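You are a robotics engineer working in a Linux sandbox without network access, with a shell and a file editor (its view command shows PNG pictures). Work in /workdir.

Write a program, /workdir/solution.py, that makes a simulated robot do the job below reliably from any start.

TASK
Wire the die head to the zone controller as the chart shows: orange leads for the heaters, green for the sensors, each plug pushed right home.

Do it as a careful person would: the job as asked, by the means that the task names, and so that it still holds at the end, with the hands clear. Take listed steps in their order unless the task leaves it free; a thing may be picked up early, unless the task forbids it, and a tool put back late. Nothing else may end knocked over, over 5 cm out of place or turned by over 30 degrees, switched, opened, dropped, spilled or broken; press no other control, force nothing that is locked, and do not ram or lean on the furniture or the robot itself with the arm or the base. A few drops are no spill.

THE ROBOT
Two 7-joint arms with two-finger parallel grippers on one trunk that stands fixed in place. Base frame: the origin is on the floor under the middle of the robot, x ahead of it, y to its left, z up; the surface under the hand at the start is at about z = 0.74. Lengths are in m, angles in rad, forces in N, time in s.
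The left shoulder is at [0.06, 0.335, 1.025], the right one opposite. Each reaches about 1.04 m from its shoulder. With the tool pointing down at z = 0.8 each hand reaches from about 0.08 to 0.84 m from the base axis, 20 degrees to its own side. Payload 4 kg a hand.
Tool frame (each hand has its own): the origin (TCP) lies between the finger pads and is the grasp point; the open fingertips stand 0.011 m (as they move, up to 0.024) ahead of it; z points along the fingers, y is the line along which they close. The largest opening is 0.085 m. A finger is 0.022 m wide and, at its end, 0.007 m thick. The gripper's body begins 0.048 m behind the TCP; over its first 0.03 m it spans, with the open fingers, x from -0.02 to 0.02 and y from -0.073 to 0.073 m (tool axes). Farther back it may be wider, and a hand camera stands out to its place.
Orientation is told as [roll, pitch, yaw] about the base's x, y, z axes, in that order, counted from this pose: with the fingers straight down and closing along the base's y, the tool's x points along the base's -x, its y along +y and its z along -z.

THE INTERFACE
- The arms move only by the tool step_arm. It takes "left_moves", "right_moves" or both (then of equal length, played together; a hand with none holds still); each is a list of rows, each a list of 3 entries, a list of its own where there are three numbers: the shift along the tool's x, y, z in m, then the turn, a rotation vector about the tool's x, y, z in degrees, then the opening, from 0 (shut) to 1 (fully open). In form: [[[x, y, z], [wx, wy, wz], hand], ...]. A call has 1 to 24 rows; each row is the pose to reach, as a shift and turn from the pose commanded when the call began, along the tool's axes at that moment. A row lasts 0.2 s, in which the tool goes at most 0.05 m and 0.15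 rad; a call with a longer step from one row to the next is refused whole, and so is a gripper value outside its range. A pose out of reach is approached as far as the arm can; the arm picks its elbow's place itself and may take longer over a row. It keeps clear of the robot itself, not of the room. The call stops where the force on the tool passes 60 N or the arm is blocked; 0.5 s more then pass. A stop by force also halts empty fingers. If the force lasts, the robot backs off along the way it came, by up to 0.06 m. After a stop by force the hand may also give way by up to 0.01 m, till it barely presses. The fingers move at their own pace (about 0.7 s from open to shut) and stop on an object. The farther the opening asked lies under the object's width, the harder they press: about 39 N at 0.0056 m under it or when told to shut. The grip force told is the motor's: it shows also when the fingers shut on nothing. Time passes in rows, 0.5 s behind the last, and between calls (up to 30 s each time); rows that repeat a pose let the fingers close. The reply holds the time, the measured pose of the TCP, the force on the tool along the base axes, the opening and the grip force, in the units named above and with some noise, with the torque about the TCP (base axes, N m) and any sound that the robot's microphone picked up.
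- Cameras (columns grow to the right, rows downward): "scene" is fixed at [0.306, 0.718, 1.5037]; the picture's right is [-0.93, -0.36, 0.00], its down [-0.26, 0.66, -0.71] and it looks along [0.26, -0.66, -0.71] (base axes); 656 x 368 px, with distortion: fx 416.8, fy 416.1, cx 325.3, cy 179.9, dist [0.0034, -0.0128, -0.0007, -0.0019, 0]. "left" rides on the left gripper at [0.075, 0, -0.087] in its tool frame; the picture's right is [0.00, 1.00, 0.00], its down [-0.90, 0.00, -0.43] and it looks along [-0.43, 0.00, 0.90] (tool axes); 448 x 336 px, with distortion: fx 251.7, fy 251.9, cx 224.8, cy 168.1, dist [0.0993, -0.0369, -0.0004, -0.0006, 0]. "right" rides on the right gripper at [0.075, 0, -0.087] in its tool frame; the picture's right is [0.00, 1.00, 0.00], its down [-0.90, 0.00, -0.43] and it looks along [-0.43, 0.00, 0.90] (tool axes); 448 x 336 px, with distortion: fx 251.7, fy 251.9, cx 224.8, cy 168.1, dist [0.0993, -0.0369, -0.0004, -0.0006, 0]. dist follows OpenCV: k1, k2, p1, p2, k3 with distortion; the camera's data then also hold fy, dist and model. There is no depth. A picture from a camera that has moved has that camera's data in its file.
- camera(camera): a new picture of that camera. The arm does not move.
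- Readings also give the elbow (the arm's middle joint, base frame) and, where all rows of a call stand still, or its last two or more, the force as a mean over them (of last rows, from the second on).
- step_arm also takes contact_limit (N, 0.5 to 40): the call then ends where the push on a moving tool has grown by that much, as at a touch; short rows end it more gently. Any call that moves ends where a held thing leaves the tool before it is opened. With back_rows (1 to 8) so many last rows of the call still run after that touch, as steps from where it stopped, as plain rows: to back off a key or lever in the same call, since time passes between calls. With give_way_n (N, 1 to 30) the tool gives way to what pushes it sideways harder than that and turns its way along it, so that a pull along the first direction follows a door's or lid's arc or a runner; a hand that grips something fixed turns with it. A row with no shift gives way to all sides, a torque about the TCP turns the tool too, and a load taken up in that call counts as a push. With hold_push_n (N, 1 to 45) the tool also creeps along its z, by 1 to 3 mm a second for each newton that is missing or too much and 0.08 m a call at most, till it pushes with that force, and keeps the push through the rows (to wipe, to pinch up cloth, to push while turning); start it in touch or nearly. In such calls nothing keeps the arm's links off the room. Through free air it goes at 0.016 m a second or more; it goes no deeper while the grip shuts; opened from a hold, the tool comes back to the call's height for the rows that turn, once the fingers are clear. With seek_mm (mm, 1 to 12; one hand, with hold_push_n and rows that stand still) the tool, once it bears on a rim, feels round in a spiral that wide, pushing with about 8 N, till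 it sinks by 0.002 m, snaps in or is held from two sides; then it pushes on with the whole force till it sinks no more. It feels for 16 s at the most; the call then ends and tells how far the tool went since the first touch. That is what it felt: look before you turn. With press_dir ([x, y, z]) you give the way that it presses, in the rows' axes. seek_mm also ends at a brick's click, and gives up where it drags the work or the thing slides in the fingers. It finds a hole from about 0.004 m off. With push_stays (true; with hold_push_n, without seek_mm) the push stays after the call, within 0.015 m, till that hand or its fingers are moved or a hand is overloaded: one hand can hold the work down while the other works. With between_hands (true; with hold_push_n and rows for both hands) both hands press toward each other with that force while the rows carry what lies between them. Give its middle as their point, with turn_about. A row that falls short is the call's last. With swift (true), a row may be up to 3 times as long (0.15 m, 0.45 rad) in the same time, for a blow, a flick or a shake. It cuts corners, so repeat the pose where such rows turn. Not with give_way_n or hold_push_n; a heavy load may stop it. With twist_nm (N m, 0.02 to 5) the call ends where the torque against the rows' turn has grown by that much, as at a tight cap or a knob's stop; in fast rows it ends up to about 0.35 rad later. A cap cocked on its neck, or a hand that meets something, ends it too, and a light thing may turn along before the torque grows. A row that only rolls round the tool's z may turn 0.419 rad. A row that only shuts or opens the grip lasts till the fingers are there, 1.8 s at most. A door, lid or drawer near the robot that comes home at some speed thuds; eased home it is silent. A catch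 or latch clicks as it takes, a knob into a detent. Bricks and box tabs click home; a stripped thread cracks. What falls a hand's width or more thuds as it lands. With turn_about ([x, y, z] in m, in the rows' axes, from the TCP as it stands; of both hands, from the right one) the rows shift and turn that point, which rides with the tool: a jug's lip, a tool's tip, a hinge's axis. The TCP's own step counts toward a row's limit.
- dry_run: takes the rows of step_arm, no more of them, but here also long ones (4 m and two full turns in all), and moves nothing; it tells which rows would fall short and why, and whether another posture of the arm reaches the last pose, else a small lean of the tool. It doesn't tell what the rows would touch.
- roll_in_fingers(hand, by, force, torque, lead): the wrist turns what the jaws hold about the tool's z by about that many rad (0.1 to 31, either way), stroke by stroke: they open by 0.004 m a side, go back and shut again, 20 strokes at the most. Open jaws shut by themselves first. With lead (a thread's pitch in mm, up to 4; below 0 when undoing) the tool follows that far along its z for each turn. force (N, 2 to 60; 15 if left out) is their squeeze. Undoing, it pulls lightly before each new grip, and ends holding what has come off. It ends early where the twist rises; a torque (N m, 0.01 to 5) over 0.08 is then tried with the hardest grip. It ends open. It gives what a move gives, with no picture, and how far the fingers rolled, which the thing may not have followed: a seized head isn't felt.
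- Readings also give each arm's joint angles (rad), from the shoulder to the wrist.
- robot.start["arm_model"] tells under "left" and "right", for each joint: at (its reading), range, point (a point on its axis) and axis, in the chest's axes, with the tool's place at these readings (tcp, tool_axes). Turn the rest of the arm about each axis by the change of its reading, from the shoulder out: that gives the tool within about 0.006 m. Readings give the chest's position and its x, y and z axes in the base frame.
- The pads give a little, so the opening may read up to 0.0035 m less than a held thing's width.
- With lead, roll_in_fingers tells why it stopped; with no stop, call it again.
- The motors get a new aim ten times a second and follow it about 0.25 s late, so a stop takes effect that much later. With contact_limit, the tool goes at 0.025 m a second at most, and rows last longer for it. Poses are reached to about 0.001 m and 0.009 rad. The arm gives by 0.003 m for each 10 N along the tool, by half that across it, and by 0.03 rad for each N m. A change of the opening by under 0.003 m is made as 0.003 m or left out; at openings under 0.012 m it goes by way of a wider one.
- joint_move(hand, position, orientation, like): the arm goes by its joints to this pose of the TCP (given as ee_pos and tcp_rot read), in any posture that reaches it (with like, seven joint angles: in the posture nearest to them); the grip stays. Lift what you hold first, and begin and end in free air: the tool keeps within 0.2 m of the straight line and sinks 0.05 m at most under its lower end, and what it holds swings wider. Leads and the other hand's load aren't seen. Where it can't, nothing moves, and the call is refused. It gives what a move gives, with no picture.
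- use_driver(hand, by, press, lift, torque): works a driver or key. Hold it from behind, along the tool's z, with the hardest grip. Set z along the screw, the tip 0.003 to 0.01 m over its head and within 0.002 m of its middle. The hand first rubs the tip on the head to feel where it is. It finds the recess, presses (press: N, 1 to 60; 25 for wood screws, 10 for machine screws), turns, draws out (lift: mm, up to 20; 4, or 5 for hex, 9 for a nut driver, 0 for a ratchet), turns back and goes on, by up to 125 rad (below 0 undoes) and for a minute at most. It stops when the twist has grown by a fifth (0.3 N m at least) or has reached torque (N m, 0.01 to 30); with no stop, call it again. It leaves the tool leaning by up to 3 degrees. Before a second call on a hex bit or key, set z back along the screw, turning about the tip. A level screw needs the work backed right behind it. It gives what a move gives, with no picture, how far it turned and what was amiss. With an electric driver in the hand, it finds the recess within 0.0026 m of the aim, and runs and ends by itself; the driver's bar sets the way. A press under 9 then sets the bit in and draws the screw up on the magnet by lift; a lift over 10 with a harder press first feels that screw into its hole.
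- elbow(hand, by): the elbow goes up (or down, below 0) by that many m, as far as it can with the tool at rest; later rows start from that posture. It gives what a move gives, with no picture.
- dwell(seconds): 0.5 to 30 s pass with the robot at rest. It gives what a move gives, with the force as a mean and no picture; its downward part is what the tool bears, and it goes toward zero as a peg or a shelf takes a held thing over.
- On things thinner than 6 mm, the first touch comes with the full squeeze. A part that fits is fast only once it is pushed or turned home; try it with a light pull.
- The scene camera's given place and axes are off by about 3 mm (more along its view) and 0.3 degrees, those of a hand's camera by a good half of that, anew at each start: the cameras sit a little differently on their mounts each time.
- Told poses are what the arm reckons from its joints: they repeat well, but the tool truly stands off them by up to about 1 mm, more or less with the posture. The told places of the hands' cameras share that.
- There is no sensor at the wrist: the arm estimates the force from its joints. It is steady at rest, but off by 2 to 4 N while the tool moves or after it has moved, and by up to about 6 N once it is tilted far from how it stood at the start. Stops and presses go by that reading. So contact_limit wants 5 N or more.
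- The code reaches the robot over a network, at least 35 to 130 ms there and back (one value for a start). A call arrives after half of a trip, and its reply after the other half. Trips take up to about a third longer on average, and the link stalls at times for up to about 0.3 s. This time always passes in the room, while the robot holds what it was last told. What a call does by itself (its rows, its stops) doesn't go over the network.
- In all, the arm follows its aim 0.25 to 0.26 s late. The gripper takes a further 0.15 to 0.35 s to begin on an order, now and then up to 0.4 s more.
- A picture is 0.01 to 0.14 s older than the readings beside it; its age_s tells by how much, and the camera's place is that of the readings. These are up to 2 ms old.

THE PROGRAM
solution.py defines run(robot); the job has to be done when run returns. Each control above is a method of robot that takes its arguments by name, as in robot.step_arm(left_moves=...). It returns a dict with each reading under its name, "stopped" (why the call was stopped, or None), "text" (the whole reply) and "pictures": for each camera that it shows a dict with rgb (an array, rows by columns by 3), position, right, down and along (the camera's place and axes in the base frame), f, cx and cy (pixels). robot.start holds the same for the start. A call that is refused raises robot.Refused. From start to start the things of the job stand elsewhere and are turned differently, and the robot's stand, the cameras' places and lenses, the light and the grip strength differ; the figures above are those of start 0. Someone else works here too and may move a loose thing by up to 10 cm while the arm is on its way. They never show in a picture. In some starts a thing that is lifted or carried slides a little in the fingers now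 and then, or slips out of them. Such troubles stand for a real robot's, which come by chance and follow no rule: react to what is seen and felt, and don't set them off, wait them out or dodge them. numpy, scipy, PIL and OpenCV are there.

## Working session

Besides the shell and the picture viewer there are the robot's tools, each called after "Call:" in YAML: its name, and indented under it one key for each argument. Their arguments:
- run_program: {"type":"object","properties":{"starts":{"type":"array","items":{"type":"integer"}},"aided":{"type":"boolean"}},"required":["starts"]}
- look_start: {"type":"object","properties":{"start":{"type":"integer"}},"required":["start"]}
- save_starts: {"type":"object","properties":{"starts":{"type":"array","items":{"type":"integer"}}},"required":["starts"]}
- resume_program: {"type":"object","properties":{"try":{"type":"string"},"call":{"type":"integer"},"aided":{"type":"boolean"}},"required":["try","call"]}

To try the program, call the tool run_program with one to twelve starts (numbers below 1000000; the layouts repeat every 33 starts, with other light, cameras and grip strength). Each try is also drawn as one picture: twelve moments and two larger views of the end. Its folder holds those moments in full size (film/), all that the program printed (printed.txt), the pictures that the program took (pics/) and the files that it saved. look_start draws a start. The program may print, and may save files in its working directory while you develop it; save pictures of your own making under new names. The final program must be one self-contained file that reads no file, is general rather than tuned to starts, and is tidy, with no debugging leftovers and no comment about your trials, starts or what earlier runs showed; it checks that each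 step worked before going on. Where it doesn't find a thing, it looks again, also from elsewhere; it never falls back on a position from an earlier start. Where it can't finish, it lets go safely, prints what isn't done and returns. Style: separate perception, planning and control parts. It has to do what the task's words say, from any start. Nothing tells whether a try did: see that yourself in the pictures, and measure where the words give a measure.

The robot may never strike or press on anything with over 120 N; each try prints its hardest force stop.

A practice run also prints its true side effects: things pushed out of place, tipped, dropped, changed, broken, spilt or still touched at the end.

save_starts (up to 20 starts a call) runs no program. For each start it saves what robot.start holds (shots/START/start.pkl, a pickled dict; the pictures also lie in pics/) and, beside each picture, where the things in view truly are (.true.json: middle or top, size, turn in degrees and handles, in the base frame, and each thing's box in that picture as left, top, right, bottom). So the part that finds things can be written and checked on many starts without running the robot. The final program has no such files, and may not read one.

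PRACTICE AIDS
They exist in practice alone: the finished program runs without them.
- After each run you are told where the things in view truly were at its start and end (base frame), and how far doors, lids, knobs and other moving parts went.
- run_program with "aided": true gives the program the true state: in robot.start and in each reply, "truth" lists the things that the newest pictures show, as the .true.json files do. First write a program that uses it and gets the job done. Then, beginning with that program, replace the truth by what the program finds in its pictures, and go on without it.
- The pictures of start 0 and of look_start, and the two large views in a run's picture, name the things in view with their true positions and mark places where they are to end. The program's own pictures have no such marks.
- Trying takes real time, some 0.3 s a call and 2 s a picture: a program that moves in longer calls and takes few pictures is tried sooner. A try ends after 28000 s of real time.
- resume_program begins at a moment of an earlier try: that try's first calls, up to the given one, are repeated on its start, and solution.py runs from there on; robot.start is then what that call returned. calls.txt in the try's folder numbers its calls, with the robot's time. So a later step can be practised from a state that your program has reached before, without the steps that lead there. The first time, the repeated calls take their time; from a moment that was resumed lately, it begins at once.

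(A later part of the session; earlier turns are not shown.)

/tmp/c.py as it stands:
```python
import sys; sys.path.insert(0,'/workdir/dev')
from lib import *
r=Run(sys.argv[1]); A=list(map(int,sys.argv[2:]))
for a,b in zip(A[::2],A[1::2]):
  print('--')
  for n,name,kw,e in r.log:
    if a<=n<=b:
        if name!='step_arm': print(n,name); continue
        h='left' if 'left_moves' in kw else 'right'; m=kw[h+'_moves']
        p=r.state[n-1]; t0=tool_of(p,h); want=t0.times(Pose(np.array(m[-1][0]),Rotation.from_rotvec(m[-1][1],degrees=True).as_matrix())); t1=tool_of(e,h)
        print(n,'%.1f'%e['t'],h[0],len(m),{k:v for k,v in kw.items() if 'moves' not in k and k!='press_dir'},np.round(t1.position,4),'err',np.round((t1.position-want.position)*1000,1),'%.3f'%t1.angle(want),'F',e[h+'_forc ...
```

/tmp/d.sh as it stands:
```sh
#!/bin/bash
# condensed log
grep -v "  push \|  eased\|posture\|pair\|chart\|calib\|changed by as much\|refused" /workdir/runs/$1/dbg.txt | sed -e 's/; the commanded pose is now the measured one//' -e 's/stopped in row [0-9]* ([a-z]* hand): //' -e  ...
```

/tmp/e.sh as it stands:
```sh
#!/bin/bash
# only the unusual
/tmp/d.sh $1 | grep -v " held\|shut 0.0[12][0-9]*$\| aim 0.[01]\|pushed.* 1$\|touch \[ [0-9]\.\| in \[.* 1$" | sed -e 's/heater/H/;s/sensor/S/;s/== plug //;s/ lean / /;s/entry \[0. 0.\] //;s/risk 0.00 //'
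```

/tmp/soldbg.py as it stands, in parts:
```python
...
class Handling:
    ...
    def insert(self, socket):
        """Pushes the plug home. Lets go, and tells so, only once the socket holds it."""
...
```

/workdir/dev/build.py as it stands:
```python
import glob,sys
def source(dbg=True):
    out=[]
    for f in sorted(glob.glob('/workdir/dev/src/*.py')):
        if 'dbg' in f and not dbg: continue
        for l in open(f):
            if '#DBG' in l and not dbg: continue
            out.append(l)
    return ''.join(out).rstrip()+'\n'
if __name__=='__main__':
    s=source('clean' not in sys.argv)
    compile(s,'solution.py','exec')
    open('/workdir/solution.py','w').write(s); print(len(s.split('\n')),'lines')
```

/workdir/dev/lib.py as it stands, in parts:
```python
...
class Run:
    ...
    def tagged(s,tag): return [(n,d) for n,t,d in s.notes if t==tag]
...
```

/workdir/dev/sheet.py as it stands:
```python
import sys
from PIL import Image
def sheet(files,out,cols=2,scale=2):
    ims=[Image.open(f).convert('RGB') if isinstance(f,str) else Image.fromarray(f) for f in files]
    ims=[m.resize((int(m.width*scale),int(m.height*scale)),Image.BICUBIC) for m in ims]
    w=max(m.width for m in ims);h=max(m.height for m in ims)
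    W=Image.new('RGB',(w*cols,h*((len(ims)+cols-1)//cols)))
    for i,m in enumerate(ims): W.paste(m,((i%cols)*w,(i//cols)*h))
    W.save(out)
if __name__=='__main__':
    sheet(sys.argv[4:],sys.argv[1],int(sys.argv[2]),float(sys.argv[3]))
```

View /workdir/v/b.png

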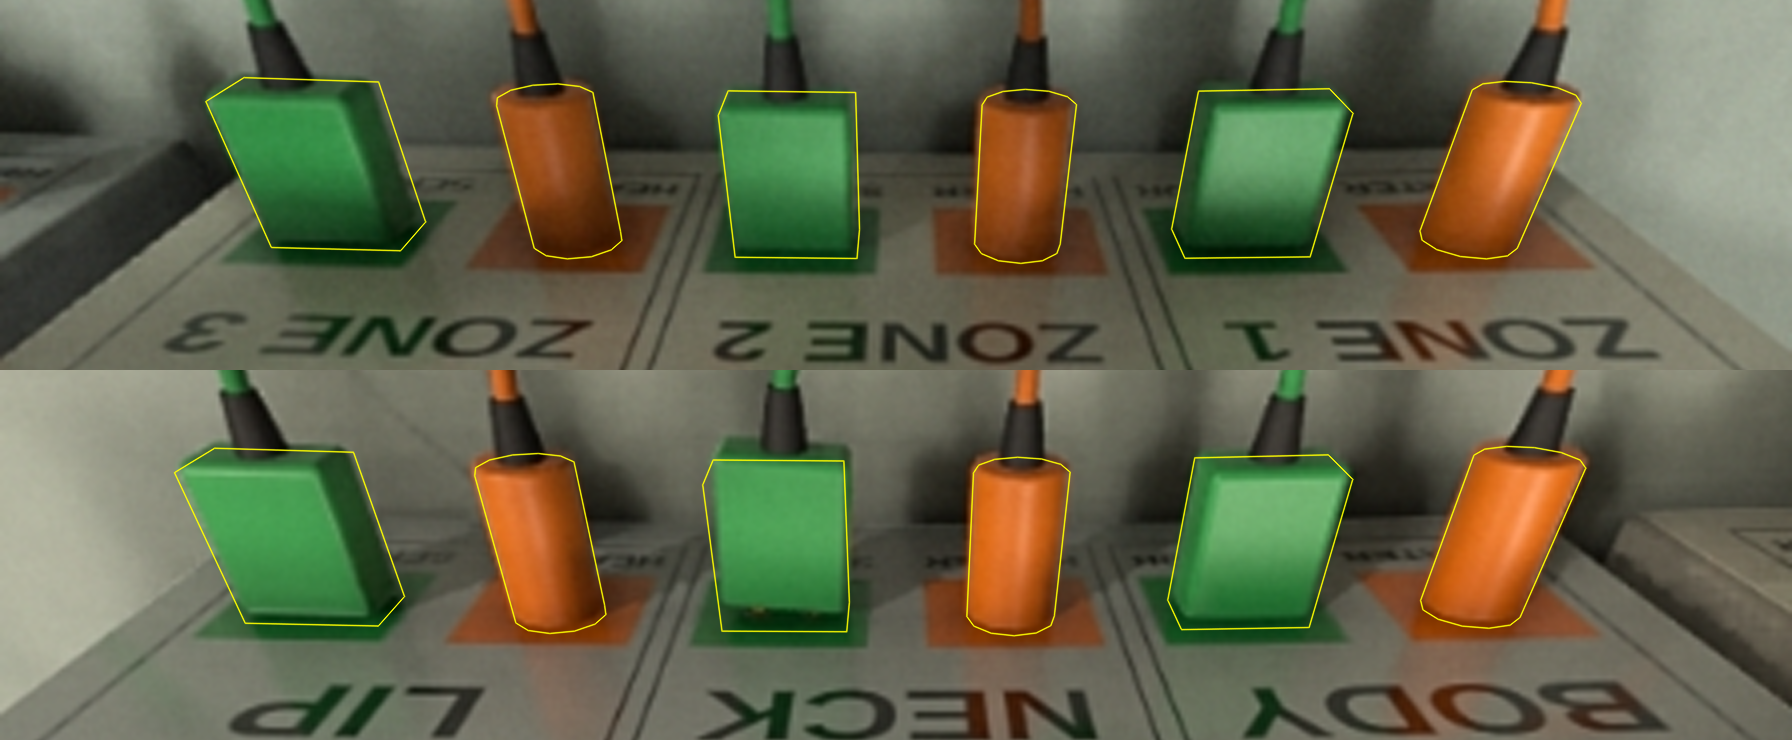

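View /workdir/v/a.png

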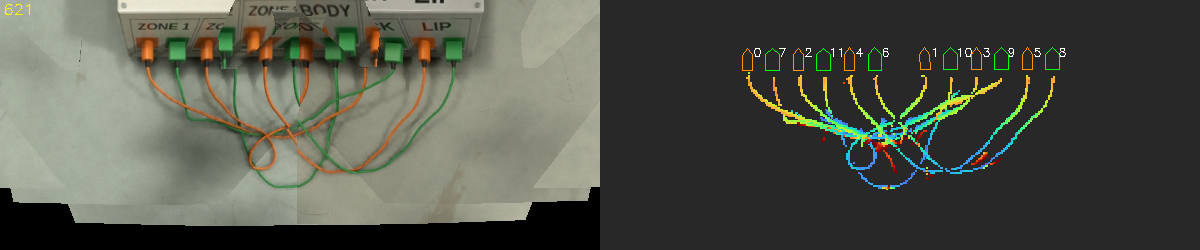

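```bash
cd /workdir; awk '/#250\]/,/#278\]/' runs/020_start69/dbg.txt | cut -c1-200; python3 /tmp/c.py 020_start69 250 272; python3 /tmp/mos.py 020_start69 250,278
```

```text
[359 #250] moved 0 [-0.1089  0.0596] [-0.098   0.0717] -27 0.08  
[359 #250] == plug 0 heater [-0.098  0.072] -27 -> 0 left lean 12 entry [0. 0.]  risk 0.00 cost -4.51
[364 #253] aim 0.12 0.6 0 truth-est [0.  0.7 0.5] yaw 0 tilt 89
[369 #256] down [0.3 0.3 0.4]
[371 #258] shut 0.018
[371 #259] held [ 0.3 -0.6  0. ] pitch -0.5 0.03 truth-est [-0.3  0.8  0.5] yaw 1 tilt 89
[392 #268] FAILED
[401 #278] == plug 0 heater [-0.096  0.072] -22 -> 0 left lean 12 entry [20.  0.]  risk 0.10 cost -2.84
--
250 camera
251 dry_run
252 364.3 l 12 {} [0.5434 0.0333 0.8537] err [ 0.9 -0.1 -1.1] 0.009 F [-0.6, 1.5, 1.7] w 0.0316   
253 camera
254 365.9 l 4 {} [0.5557 0.0266 0.792 ] err [-0.2 -0.3  0.7] 0.005 F [-0.1, 0.9, 1.2] w 0.0316   
255 367.7 l 6 {'contact_limit': 9.0} [0.5594 0.025  0.7718] err [-0.2 -0.   0.1] 0.005 F [-0.4, 0.0, 2.7] w 0.0316   
256 368.9 l 3 {'contact_limit': 9.0} [0.5599 0.0253 0.7671] err [0.3 0.3 0.4] 0.008 F [-0.4, 0.8, 2.5] w 0.0316   
257 370.1 l 1 {} [0.5599 0.0253 0.7672] err [0.  0.  0.1] 0.000 F [-0.3, 0.9, 2.8] w 0.018   
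258 370.9 l 1 {} [0.5599 0.0253 0.7672] err [0. 0. 0.] 0.000 F [-0.3, 0.7, 2.7] w 0.018   
259 camera
260 373.0 l 6 {} [0.5525 0.0285 0.8101] err [ 0.3 -0.3 -0.8] 0.007 F [-0.1, -0.1, 0.3] w 0.018   
261 375.4 l 9 {} [0.6069 0.2066 0.8844] err [ -1.6 -18.   -3.6] 0.032 F [4.6, -24.8, -10.2] w 0.018   [-0.237, 0.761, -0.806, 1.564, -2.398, -0.908, -0.794]
262 376.2 l 1 {} [0.607  0.2069 0.8843] err [ 0.1  0.3 -0.1] 0.002 F [4.5, -24.6, -9.9] w 0.018   
263 379.0 l 11 {} [0.5596 0.0473 0.7852] err [ 3.7 20.4 -1.1] 0.034 F [0.2, -0.1, 1.3] w 0.018   [0.11, 0.948, -0.754, 1.59, -2.157, -0.794, -0.822]
264 379.8 l 1 {} [0.5597 0.0473 0.7852] err [0.1 0.  0. ] 0.002 F [0.3, 0.0, 1.3] w 0.018   
265 381.8 l 7 {'contact_limit': 9.0} [0.5605 0.0251 0.7669] err [ 0.9  0.1 -0.3] 0.002 F [0.7, 0.7, 2.6] w 0.018   
266 383.0 l 1 {} [0.5604 0.0251 0.7669] err [-0.1  0.   0. ] 0.000 F [0.6, 0.5, 2.5] w 0.0304   
267 384.2 l 3 {} [0.5554 0.028  0.7967] err [0.6 0.  0.5] 0.000 F [-1.5, 0.8, 0.7] w 0.0304   
268 391.6 l 9 {'contact_limit': 6.0} [0.5451 0.0275 0.9345] err [-0.3 -0.5  0. ] 0.000 F [1.2, -0.6, 0.6] w 0.0304   
269 393.2 l 5 {} [0.4717 0.0894 1.0359] err [-0.3  0.   0.5] 0.003 F [0.1, 1.7, 1.6] w 0.0304   
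270 395.4 l 8 {} [0.4726 0.0896 1.035 ] err [ 0.6  0.2 -0.4] 0.008 F [-1.7, 2.1, 1.6] w 0.0853   
271 camera
272 camera
```

View /workdir/v/a.png

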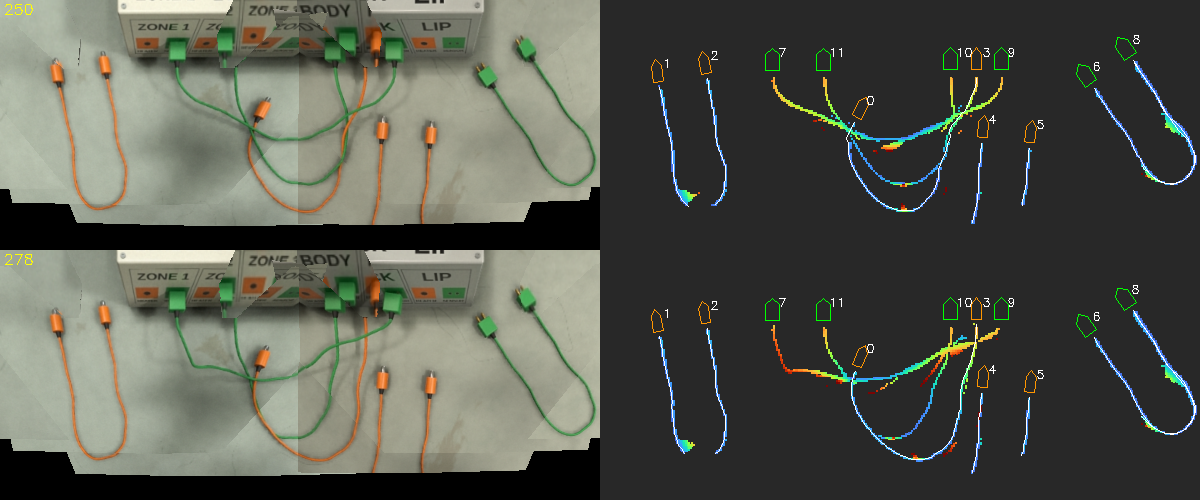

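```bash
cd /workdir; cat > /tmp/tug.py <<'EOF'
import sys; sys.path.insert(0,'/workdir/dev')
from lib import *
import glob
for a in sys.argv[1:]:
  for d in sorted(glob.glob('/workdir/runs/'+a)):
    R=Run(d.split('/')[-1]); out=[]
    mv=R.tagged('move')
    for n,(idx,hand,tool,entry,end) in mv:
        # calls from shut to the first 'held' camera after carry
        calls=[e for e in R.log if n<e[0]<n+22]
        shut=False
        for k,name,kw,e in calls:
            if name!='step_arm' or hand+'_moves' not in kw: continue
            rows=kw[hand+'_moves']
            if rows[-1][2]==0: shut=True
            elif shut: break
            if not shut: continue
            if kw.get('contact_limit') in (7.0,12.0,9.0): break
            F=np.linalg.norm(e[hand+'_force'])
            if F>6.5 : out.append('#%d %s%.0fN z%.2f'%(k,'g' if 'contact_limit' in kw else 'U',F,e[hand+'_ee_pos'][2]))
    if out: print(d[-11:],' | '.join(out))
EOF
python3 /tmp/tug.py '015*' '019*' '020*'; grep -c TUG runs/0{15,19,20}*/dbg.txt | grep -v ":0"; for s in 33 38 41 48; do echo == $s; /tmp/e.sh 020_start$s | grep -B7 -A1 FAILED; done
```

```text
015_start11 #644 U14N z0.77 | #645 U10N z0.77 | #647 U10N z0.77
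015_start16 #220 U8N z0.77 | #223 g7N z0.77 | #251 g7N z0.88 | #252 g9N z0.88 | #423 U9N z0.77 | #424 U8N z0.77 | #428 g8N z0.81 | #429 g7N z0.85 | #430 g8N z0.87 | #453 U11N z0.77 | #454 U12N z0.77 | #455 U11N z0.77 | #457 U9N z0.77 | #514 g7N z0.89 | #552 g8N z0.88 | #553 g9N z0.88
015_start17 #607 g9N z0.86 | #637 g7N z0.87
015_start40 #223 U10N z0.77 | #224 U10N z0.77 | #226 U12N z0.77
020_start41 #669 U10N z0.77 | #670 U10N z0.77 | #672 U9N z0.77
020_start69 #261 U27N z0.88 | #262 U27N z0.88
runs/015_start11/dbg.txt:4
runs/015_start12/dbg.txt:2
runs/015_start16/dbg.txt:18
runs/015_start17/dbg.txt:8
runs/015_start39/dbg.txt:2
runs/015_start40/dbg.txt:1
runs/019_start36/dbg.txt:3
runs/019_start42/dbg.txt:3
runs/019_start44/dbg.txt:7
runs/020_start41/dbg.txt:2
== 33
#321 pushed [ 3.3 -0.3 -1.5] [-21. -1. 2.] 0
#331 WIGGLE 21.0 [4. 0.3 0.7] [-19. -2. 2.]
#335 pushed [8.6 0.2 2. ] [-20. -0. 0.] 0
#344 touch [0.9 0.1 0.4] [-4. -0. -0.]
#348 pushed [ 3.1 -0.2 -0.3] [-19. -1. 4.] 0
#354 WIGGLE 21.0 [ 0.2 0. -0.1] [-21. -1. 3.]
#357 pushed [ 0.9 0.1 -0.4] [-22. -0. 2.] 0
#367 FAILED
#377 moved 2 [-0.05 0.044 ] [-0.04 0.01] 39 0.08 
== 38
#326 11 S [-0.115 0.027] -9 -> [-0.238 0.138] left 3 CORD cost 3.34
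#335 shut 0.0033
#351 moved 11 [-0.258 -0.02] [-0.14 0.015 ] -34 0.05 
#351 4 H [-0.064 0.03 ] -14 -> 8 right 12 cost -4.52
#388 8 S [-0.243 -0.064] -73 -> 9 right 12 cost 0.84
#425 moved 11 [-0.14 0.01] [-0.12 0.02] -68 0.275 
#425 11 S [-0.129 0.029] -68 -> 1 left 12 risk 2.00 cost -0.42
#428 FAILED
#438 11 S [-0.131 0.029] -13 -> [-0.27 -0.09] left 3 CORD cost 0.39
== 41
#326 4 H [0.038 0.363] 8 -> [-0.12 0.34] left 3 CORD cost 2.05
#334 shut 0.0023
#350 4 H [-0.031 0.348] 8 -> 2 left 12 cost 0.55
#386 2 H [0.026 0.448] 22 -> 6 left 12 cost -4.44
#402 touch [7.2 0.2 0.2] [ 1. 1. -1.]
#424 1 H [-0.07 0.12] 18 -> 0 right 33 risk 1.00 cost 3.40
#437 TUG [-1. -5.1 -3.4]
#442 FAILED
#452 0 H [-0.065 0.04 ] 6 -> [-0.318 0.003] left 3 CORD cost 3.51
--
#622 shut 0.0029
#638 moved 1 [-0.10 0.05] [-0.11 0.09] 22 0.08 
#638 1 H [-0.119 0.1 ] 22 -> [-0.28 -0.024] left 3 CORD cost -0.36
#646 shut 0.0032
#662 moved 1 [-0.15 0.027 ] [-0.13 0.05] 31 0.13 
#662 1 H [-0.134 0.051] 31 -> 0 left 12 risk 2.00 cost -0.30
#674 TUG [-3. 2.8 -8. ]
#680 FAILED
#690 1 H [-0.136 0.05 ] 34 -> [-0.325 -0.082] left 22 entry [-15. 0.] CORD risk 0.07 cost 0.38
== 48
#383 7 S [-0.087 0.279] 82 -> [-0.142 0.249] left 33 entry [-15. 0.] risk 0.07 cost 2.60
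#386 aim 0.28 7.0 0 [ 8.5 -0.6 2.9] yaw -1 tilt 79
#412 moved 7 [-0.145 0.24 ] [-0.14 0.26] 79 0.11 
#412 5 H [-0.153 0.38 ] 83 -> 8 left 12 cost -4.10
#451 7 S [-0.137 0.263] 78 -> 1 left 12 entry [-60. 45.] risk 0.47 cost -3.43
#454 aim 0.22 5.2 0 [-3. -1.4 7.9] yaw 0 tilt 90
#460 shut 0.0072
#463 FAILED
#473 moved 7 [-0.13 0.26] [-0.12 0.28] 72 0.06 
```

```bash
cd /workdir; awk '/#29[0-9]\] ==/,/#415\]/' runs/020_start33/dbg.txt | cut -c1-170 | head -50; python3 /tmp/c.py 020_start33 312 362 | cut -c1-140
```

```text
[405 #297] == plug 2 heater [-0.055  0.043] 39 -> 8 right lean 22 entry [  0. -25.]  risk 0.23 cost 1.05
[418 #300] aim 0.12 1.6 0 truth-est [ 0.4 -1.   0.1] yaw 0 tilt 90
[425 #304] down [-0.4  0.6 -0.1]
[427 #306] shut 0.018
[427 #307] held [-0.2  0.4  0. ] pitch 0.8 0.01 truth-est [ 0.5 -0.8  0.1] yaw 0 tilt 90
[442 #313] held [ 0.  -0.3  0. ] pitch -0.0 0.01 truth-est [ 0.7 -0.1  0. ] yaw 1 tilt 90
[447 #316]   ~ step_arm stopped in row 9 (right hand): the force on the tool changed by as much as was asked; the commanded pose now lies on the row's line, as far along 
[447 #316] touch [6.8 0.1 0.1] [ 1.  1. -2.]
[451 #321] pushed [ 3.3 -0.3 -1.5] [-21.  -1.   2.] 0
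[460 #331] WIGGLE 21.0 [4.  0.3 0.7] [-19.  -2.   2.]
[467 #335] pushed [8.6 0.2 2. ] [-20.  -0.   0.] 0
[469 #338] held [ 2.7 -0.1  0. ] pitch 45.9 0.13 truth-est [-8.7  0.1  5.8] yaw -0 tilt 93
[472 #340] held [-12.3  -0.4  -0.1] pitch 3.7 0.02 truth-est [ 5.   0.6 -2.8] yaw -0 tilt 94
[479 #344] touch [0.9 0.1 0.4] [-4. -0. -0.]
[482 #348] pushed [ 3.1 -0.2 -0.3] [-19.  -1.   4.] 0
[487 #354] WIGGLE 21.0 [ 0.2  0.  -0.1] [-21.  -1.   3.]
[494 #357] pushed [ 0.9  0.1 -0.4] [-22.  -0.   2.] 0
[496 #360] held [-2.1 -0.3 -0. ] pitch 45.7 0.16 truth-est [-6.3  0.3  2. ] yaw -0 tilt 97
[514 #367] FAILED
[522 #377] moved 2 [-0.0538  0.044 ] [-0.0445  0.0183] 39 0.0882  
[522 #377] == plug 2 heater [-0.045  0.018] 39 -> 8 right lean 22 entry [0. 0.]  risk 0.21 cost 1.22
[538 #380] aim 0.12 1.1 1 truth-est [ 0.4 -0.5  1.1] yaw -0 tilt 85
[543 #383] down [0.2 0.2 0.4]
[545 #385] shut 0.0176
[545 #386] held [ 1.5  0.  -0. ] pitch -3.4 0.01 truth-est [-1.2 -0.7  1. ] yaw -1 tilt 85
[558 #391] held [-0.4 -0.5 -0. ] pitch -4.9 0.01 truth-est [-1.6  0.9  1. ] yaw -0 tilt 85
[564 #395]   ~ step_arm stopped in row 9 (right hand): the force on the tool changed by as much as was asked; the commanded pose now lies on the row's line, as far along 
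[564 #395] touch [ 5.7 -0.2  0.7] [-3. -1.  2.]
[568 #400] pushed [ 4.3 -0.2 -0.3] [-19.  -1.   3.] 0
[576 #409] WIGGLE 21.0 [0.8 0.3 0.3] [-22.  -1.   0.]
[581 #410]   ~ step_arm None snap
[582 #412] pushed [ 5.4  0.2 -0.3] [-22.  -0.   2.] 1
[585 #414] in [-3.6  0.4 -0.3] 1
[600 #427] == plug 3 heater [-0.177  0.098] 43 -> 0 left lean 12 entry [ 0. 25.]  risk 1.60 cost -1.29
[607 #430] aim 0.06 1.9 1 truth-est [ 0.5 -2.   0.1] yaw -0 tilt 90
[614 #434] down [-0.1 -0.   0.2]
[616 #436] shut 0.018
[616 #437] held [-0.1  0.7 -0. ] pitch 1.7 0.02 truth-est [ 0.6 -1.2  0. ] yaw -0 tilt 90
[634 #443] held [ 0.5 -0.5  0. ] pitch 2.4 0.02 truth-est [1.1 0.8 0.7] yaw -0 tilt 90
[640 #446]   ~ step_arm stopped in row 10 (left hand): the force on the tool changed by as much as was asked; the commanded pose now lies on the row's line, as far along 
[640 #446] touch [ 6.   0.  -0.5] [ 1.  0. -3.]
[643 #450]   ~ step_arm None snap
[645 #453] pushed [7.2 0.  0. ] [-21.   3.   2.] 1
[647 #455] in [-1.1 -0.2 -0.5] 1
[663 #468] == plug 4 heater [-0.02   0.367] -17 -> 2 left lean 12 entry [0. 0.]  risk 0.00 cost 0.48
[667 #471] aim 0.05 0.8 1 truth-est [1.1 1.3 0.1] yaw -1 tilt 90
[672 #475] down [0.1 0.1 0.6]
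[674 #477] shut 0.018
[674 #478] held [-0.2 -0.7 -0. ] pitch 1.5 0.03 truth-est [1.6 1.  0. ] yaw -0 tilt 90
[678 #481] held [ 0.2 -0.2  0. ] pitch 1.5 0.02 truth-est [1.5 0.4 0.1] yaw 0 tilt 90
--
312 441.5 r 7 {'contact_limit': 8.0} [ 0.6042 -0.1877  0.8889] err [-0.1 -0.2 -0.2] 0.005 F [1.7, 1.5, 0.2] w 0.018   
313 camera
314 443.1 r 4 {} [ 0.6177 -0.1867  0.8289] err [-0.   0.3 -0.2] 0.004 F [-1.0, -0.8, 2.1] w 0.018   
315 444.9 r 6 {'contact_limit': 12.0} [ 0.6218 -0.1873  0.8092] err [ 0.1 -0.3  0.1] 0.006 F [0.2, 0.5, 2.9] w 0.018   
316 447.2 r 10 {'contact_limit': 7.0} [ 0.6329 -0.1868  0.8092] err [-6.8  0.2  0.1] 0.005 F [1.6, 1.1, 0.7] w 0.018  stopped in row 9 (righ
317 448.2 r 1 {} [ 0.634  -0.1871  0.809 ] err [-2.4 -0.4  0.3] 0.006 F [-3.2, -1.2, 3.6] w 0.018   
318 449.0 r 1 {} [ 0.635  -0.1869  0.8082] err [-2.4  0.6 -0.9] 0.001 F [-8.1, -0.3, 4.6] w 0.018   
319 449.7 r 1 {} [ 0.6357 -0.1869  0.8081] err [-2.8  0.2 -0.5] 0.008 F [-12.7, 0.4, 3.9] w 0.018   
320 450.5 r 1 {} [ 0.6361 -0.187   0.8078] err [-2.7 -0.  -0.5] 0.008 F [-17.7, -1.0, 6.2] w 0.018   
321 451.3 r 1 {} [ 0.6362 -0.1871  0.8077] err [-1.   0.3 -0.9] 0.009 F [-20.6, -0.7, 5.3] w 0.018   
322 452.6 r 4 {} [ 0.6361 -0.1872  0.8079] err [11.3 -0.7  2.5] 0.026 F [1.0, 1.5, 0.5] w 0.018   [-0.009, 0.799, -0.483, 1.707, -2.135, -0.
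323 453.4 r 1 {} [ 0.636  -0.1872  0.8079] err [-0.1  0.   0. ] 0.000 F [0.9, 1.4, 0.3] w 0.018   
324 454.2 r 1 {} [ 0.636  -0.1868  0.8079] err [-3.4 -0.   0.7] 0.004 F [-4.5, 0.3, 4.6] w 0.018   
325 454.9 r 1 {} [ 0.636  -0.1867  0.8078] err [-3.4  0.1 -0.5] 0.009 F [-10.4, -1.1, 6.8] w 0.018   
326 455.7 r 1 {} [ 0.6362 -0.1868  0.8076] err [-3.2  0.4 -1.1] 0.009 F [-17.3, -0.5, 9.6] w 0.018   
327 456.5 r 1 {} [ 0.6362 -0.1869  0.8074] err [-1.3  0.2 -1.8] 0.002 F [-17.0, -1.7, 7.2] w 0.018   
328 457.2 r 1 {} [ 0.6364 -0.187   0.8075] err [-1.3  0.4 -1. ] 0.007 F [-18.4, -0.5, 6.2] w 0.018   
329 458.0 r 1 {} [ 0.6373 -0.1872  0.8076] err [ 0.1 -0.  -0.7] 0.003 F [-18.3, -0.2, 4.8] w 0.018   
330 458.8 r 1 {} [ 0.6387 -0.187   0.8079] err [ 0.4  0.4 -0.2] 0.004 F [-18.1, -0.7, 3.0] w 0.018   
331 459.5 r 1 {} [ 0.64   -0.1869  0.8086] err [0.3 0.3 0.7] 0.006 F [-19.2, -1.4, 4.7] w 0.018   
332 464.7 r 23 {} [ 0.6409 -0.187   0.8087] err [ 0.9 -0.1  0.1] 0.009 F [-17.4, 1.2, 4.7] w 0.018   
333 465.5 r 1 {} [ 0.6413 -0.1869  0.8089] err [-1.9 -0.1 -0.3] 0.004 F [-20.3, -0.4, 5.1] w 0.018   
334 466.2 r 1 {} [ 0.6422 -0.1868  0.8093] err [-0.   0.3 -0.1] 0.004 F [-18.8, 0.2, 4.9] w 0.018   
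335 467.0 r 1 {} [ 0.6446 -0.187   0.8099] err [ 0.9 -0.2  0.1] 0.004 F [-19.4, 0.0, 3.3] w 0.018   
336 468.4 r 4 {} [ 0.6446 -0.1871  0.8101] err [12.  -1.9  4.1] 0.037 F [-0.5, 0.1, 2.9] w 0.018   [-0.01, 0.812, -0.492, 1.672, -2.149, -0.
337 469.1 r 1 {} [ 0.6445 -0.1871  0.8101] err [-0.1  0.   0. ] 0.002 F [-0.5, -0.2, 3.2] w 0.018   
338 camera
339 472.3 r 12 {} [ 0.6191 -0.1872  0.8794] err [-0.4 -0.1 -0.7] 0.000 F [0.9, 0.4, 0.4] w 0.018   
340 camera
341 474.1 r 4 {} [ 0.6174 -0.1867  0.8292] err [-0.4  0.3  0.1] 0.006 F [-0.9, -0.6, 1.5] w 0.018   
342 475.8 r 6 {'contact_limit': 12.0} [ 0.6225 -0.1868  0.8088] err [ 0.7  0.2 -0.3] 0.007 F [0.8, -0.4, 2.2] w 0.018   
343 476.8 r 2 {} [ 0.6219 -0.1876  0.809 ] err [ 0.1 -0.6 -0.1] 0.009 F [1.6, -0.2, 1.9] w 0.018   
344 479.4 r 10 {'contact_limit': 7.0} [ 0.6388 -0.1869  0.8094] err [-1.   0.1  0.3] 0.005 F [-2.6, -0.7, 1.4] w 0.018   
345 480.1 r 1 {} [ 0.6398 -0.1869  0.8095] err [-2.6  0.2  0.2] 0.008 F [-7.1, 0.9, 4.1] w 0.018   
346 480.9 r 1 {} [ 0.6418 -0.187   0.8093] err [-1.4 -0.4 -0.7] 0.006 F [-9.5, -1.7, 5.1] w 0.018   
347 481.6 r 1 {} [ 0.642  -0.187   0.8094] err [-3.2  0.4 -0.7] 0.011 F [-14.5, -2.3, 6.6] w 0.018   
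348 482.4 r 1 {} [ 0.6419 -0.1871  0.8091] err [-1.9  0.5 -1.4] 0.002 F [-17.5, -1.2, 5.4] w 0.018   
349 483.6 r 3 {} [ 0.642  -0.187   0.8091] err [ 9.1 -0.4  2.5] 0.020 F [-2.1, -1.8, 3.0] w 0.018   [-0.002, 0.806, -0.483, 1.682, -2.143, -
350 484.3 r 1 {} [ 0.642  -0.187   0.8091] err [0. 0. 0.] 0.000 F [-2.6, -2.0, 3.0] w 0.018   
351 485.1 r 1 {} [ 0.642  -0.1871  0.8092] err [-3.4  0.4 -0.1] 0.006 F [-9.0, -1.9, 5.2] w 0.018   
352 485.9 r 1 {} [ 0.6422 -0.1871  0.8093] err [-3.2  0.4 -0.7] 0.010 F [-14.7, -2.0, 5.5] w 0.018   
353 486.6 r 1 {} [ 0.642  -0.1871  0.8091] err [-1.9  0.4 -1. ] 0.003 F [-16.4, -0.7, 3.5] w 0.018   
354 487.4 r 1 {} [ 0.6422 -0.187   0.809 ] err [-1.   0.2 -0.5] 0.003 F [-19.2, -0.9, 4.6] w 0.018   
355 492.6 r 23 {} [ 0.6428 -0.187   0.8088] err [ 0.6  0.  -0.2] 0.009 F [-18.3, -1.3, 4.4] w 0.018   
356 493.3 r 1 {} [ 0.6427 -0.187   0.8087] err [-1.2  0.2 -0.7] 0.001 F [-18.2, -0.5, 4.6] w 0.018   
357 494.1 r 1 {} [ 0.6429 -0.1869  0.8087] err [-1.1  0.2 -0.7] 0.004 F [-20.1, -0.5, 4.0] w 0.018   
358 495.4 r 4 {} [ 0.643 -0.187  0.809] err [11.4 -1.9  4. ] 0.024 F [-2.3, -0.9, 3.6] w 0.018   [-0.01, 0.812, -0.492, 1.674, -2.152, -0.54
359 496.2 r 1 {} [ 0.643 -0.187  0.809] err [0. 0. 0.] 0.000 F [-2.4, -1.2, 3.5] w 0.018   
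360 camera
361 499.2 r 11 {} [ 0.6183 -0.1868  0.8784] err [ 0.3  0.2 -0.6] 0.003 F [2.2, 0.4, 0.2] w 0.018   
362 500.4 r 3 {} [ 0.6027 -0.187   0.8553] err [-0.4 -0.2  0.4] 0.002 F [1.8, 0.5, 3.0] w 0.018   
```

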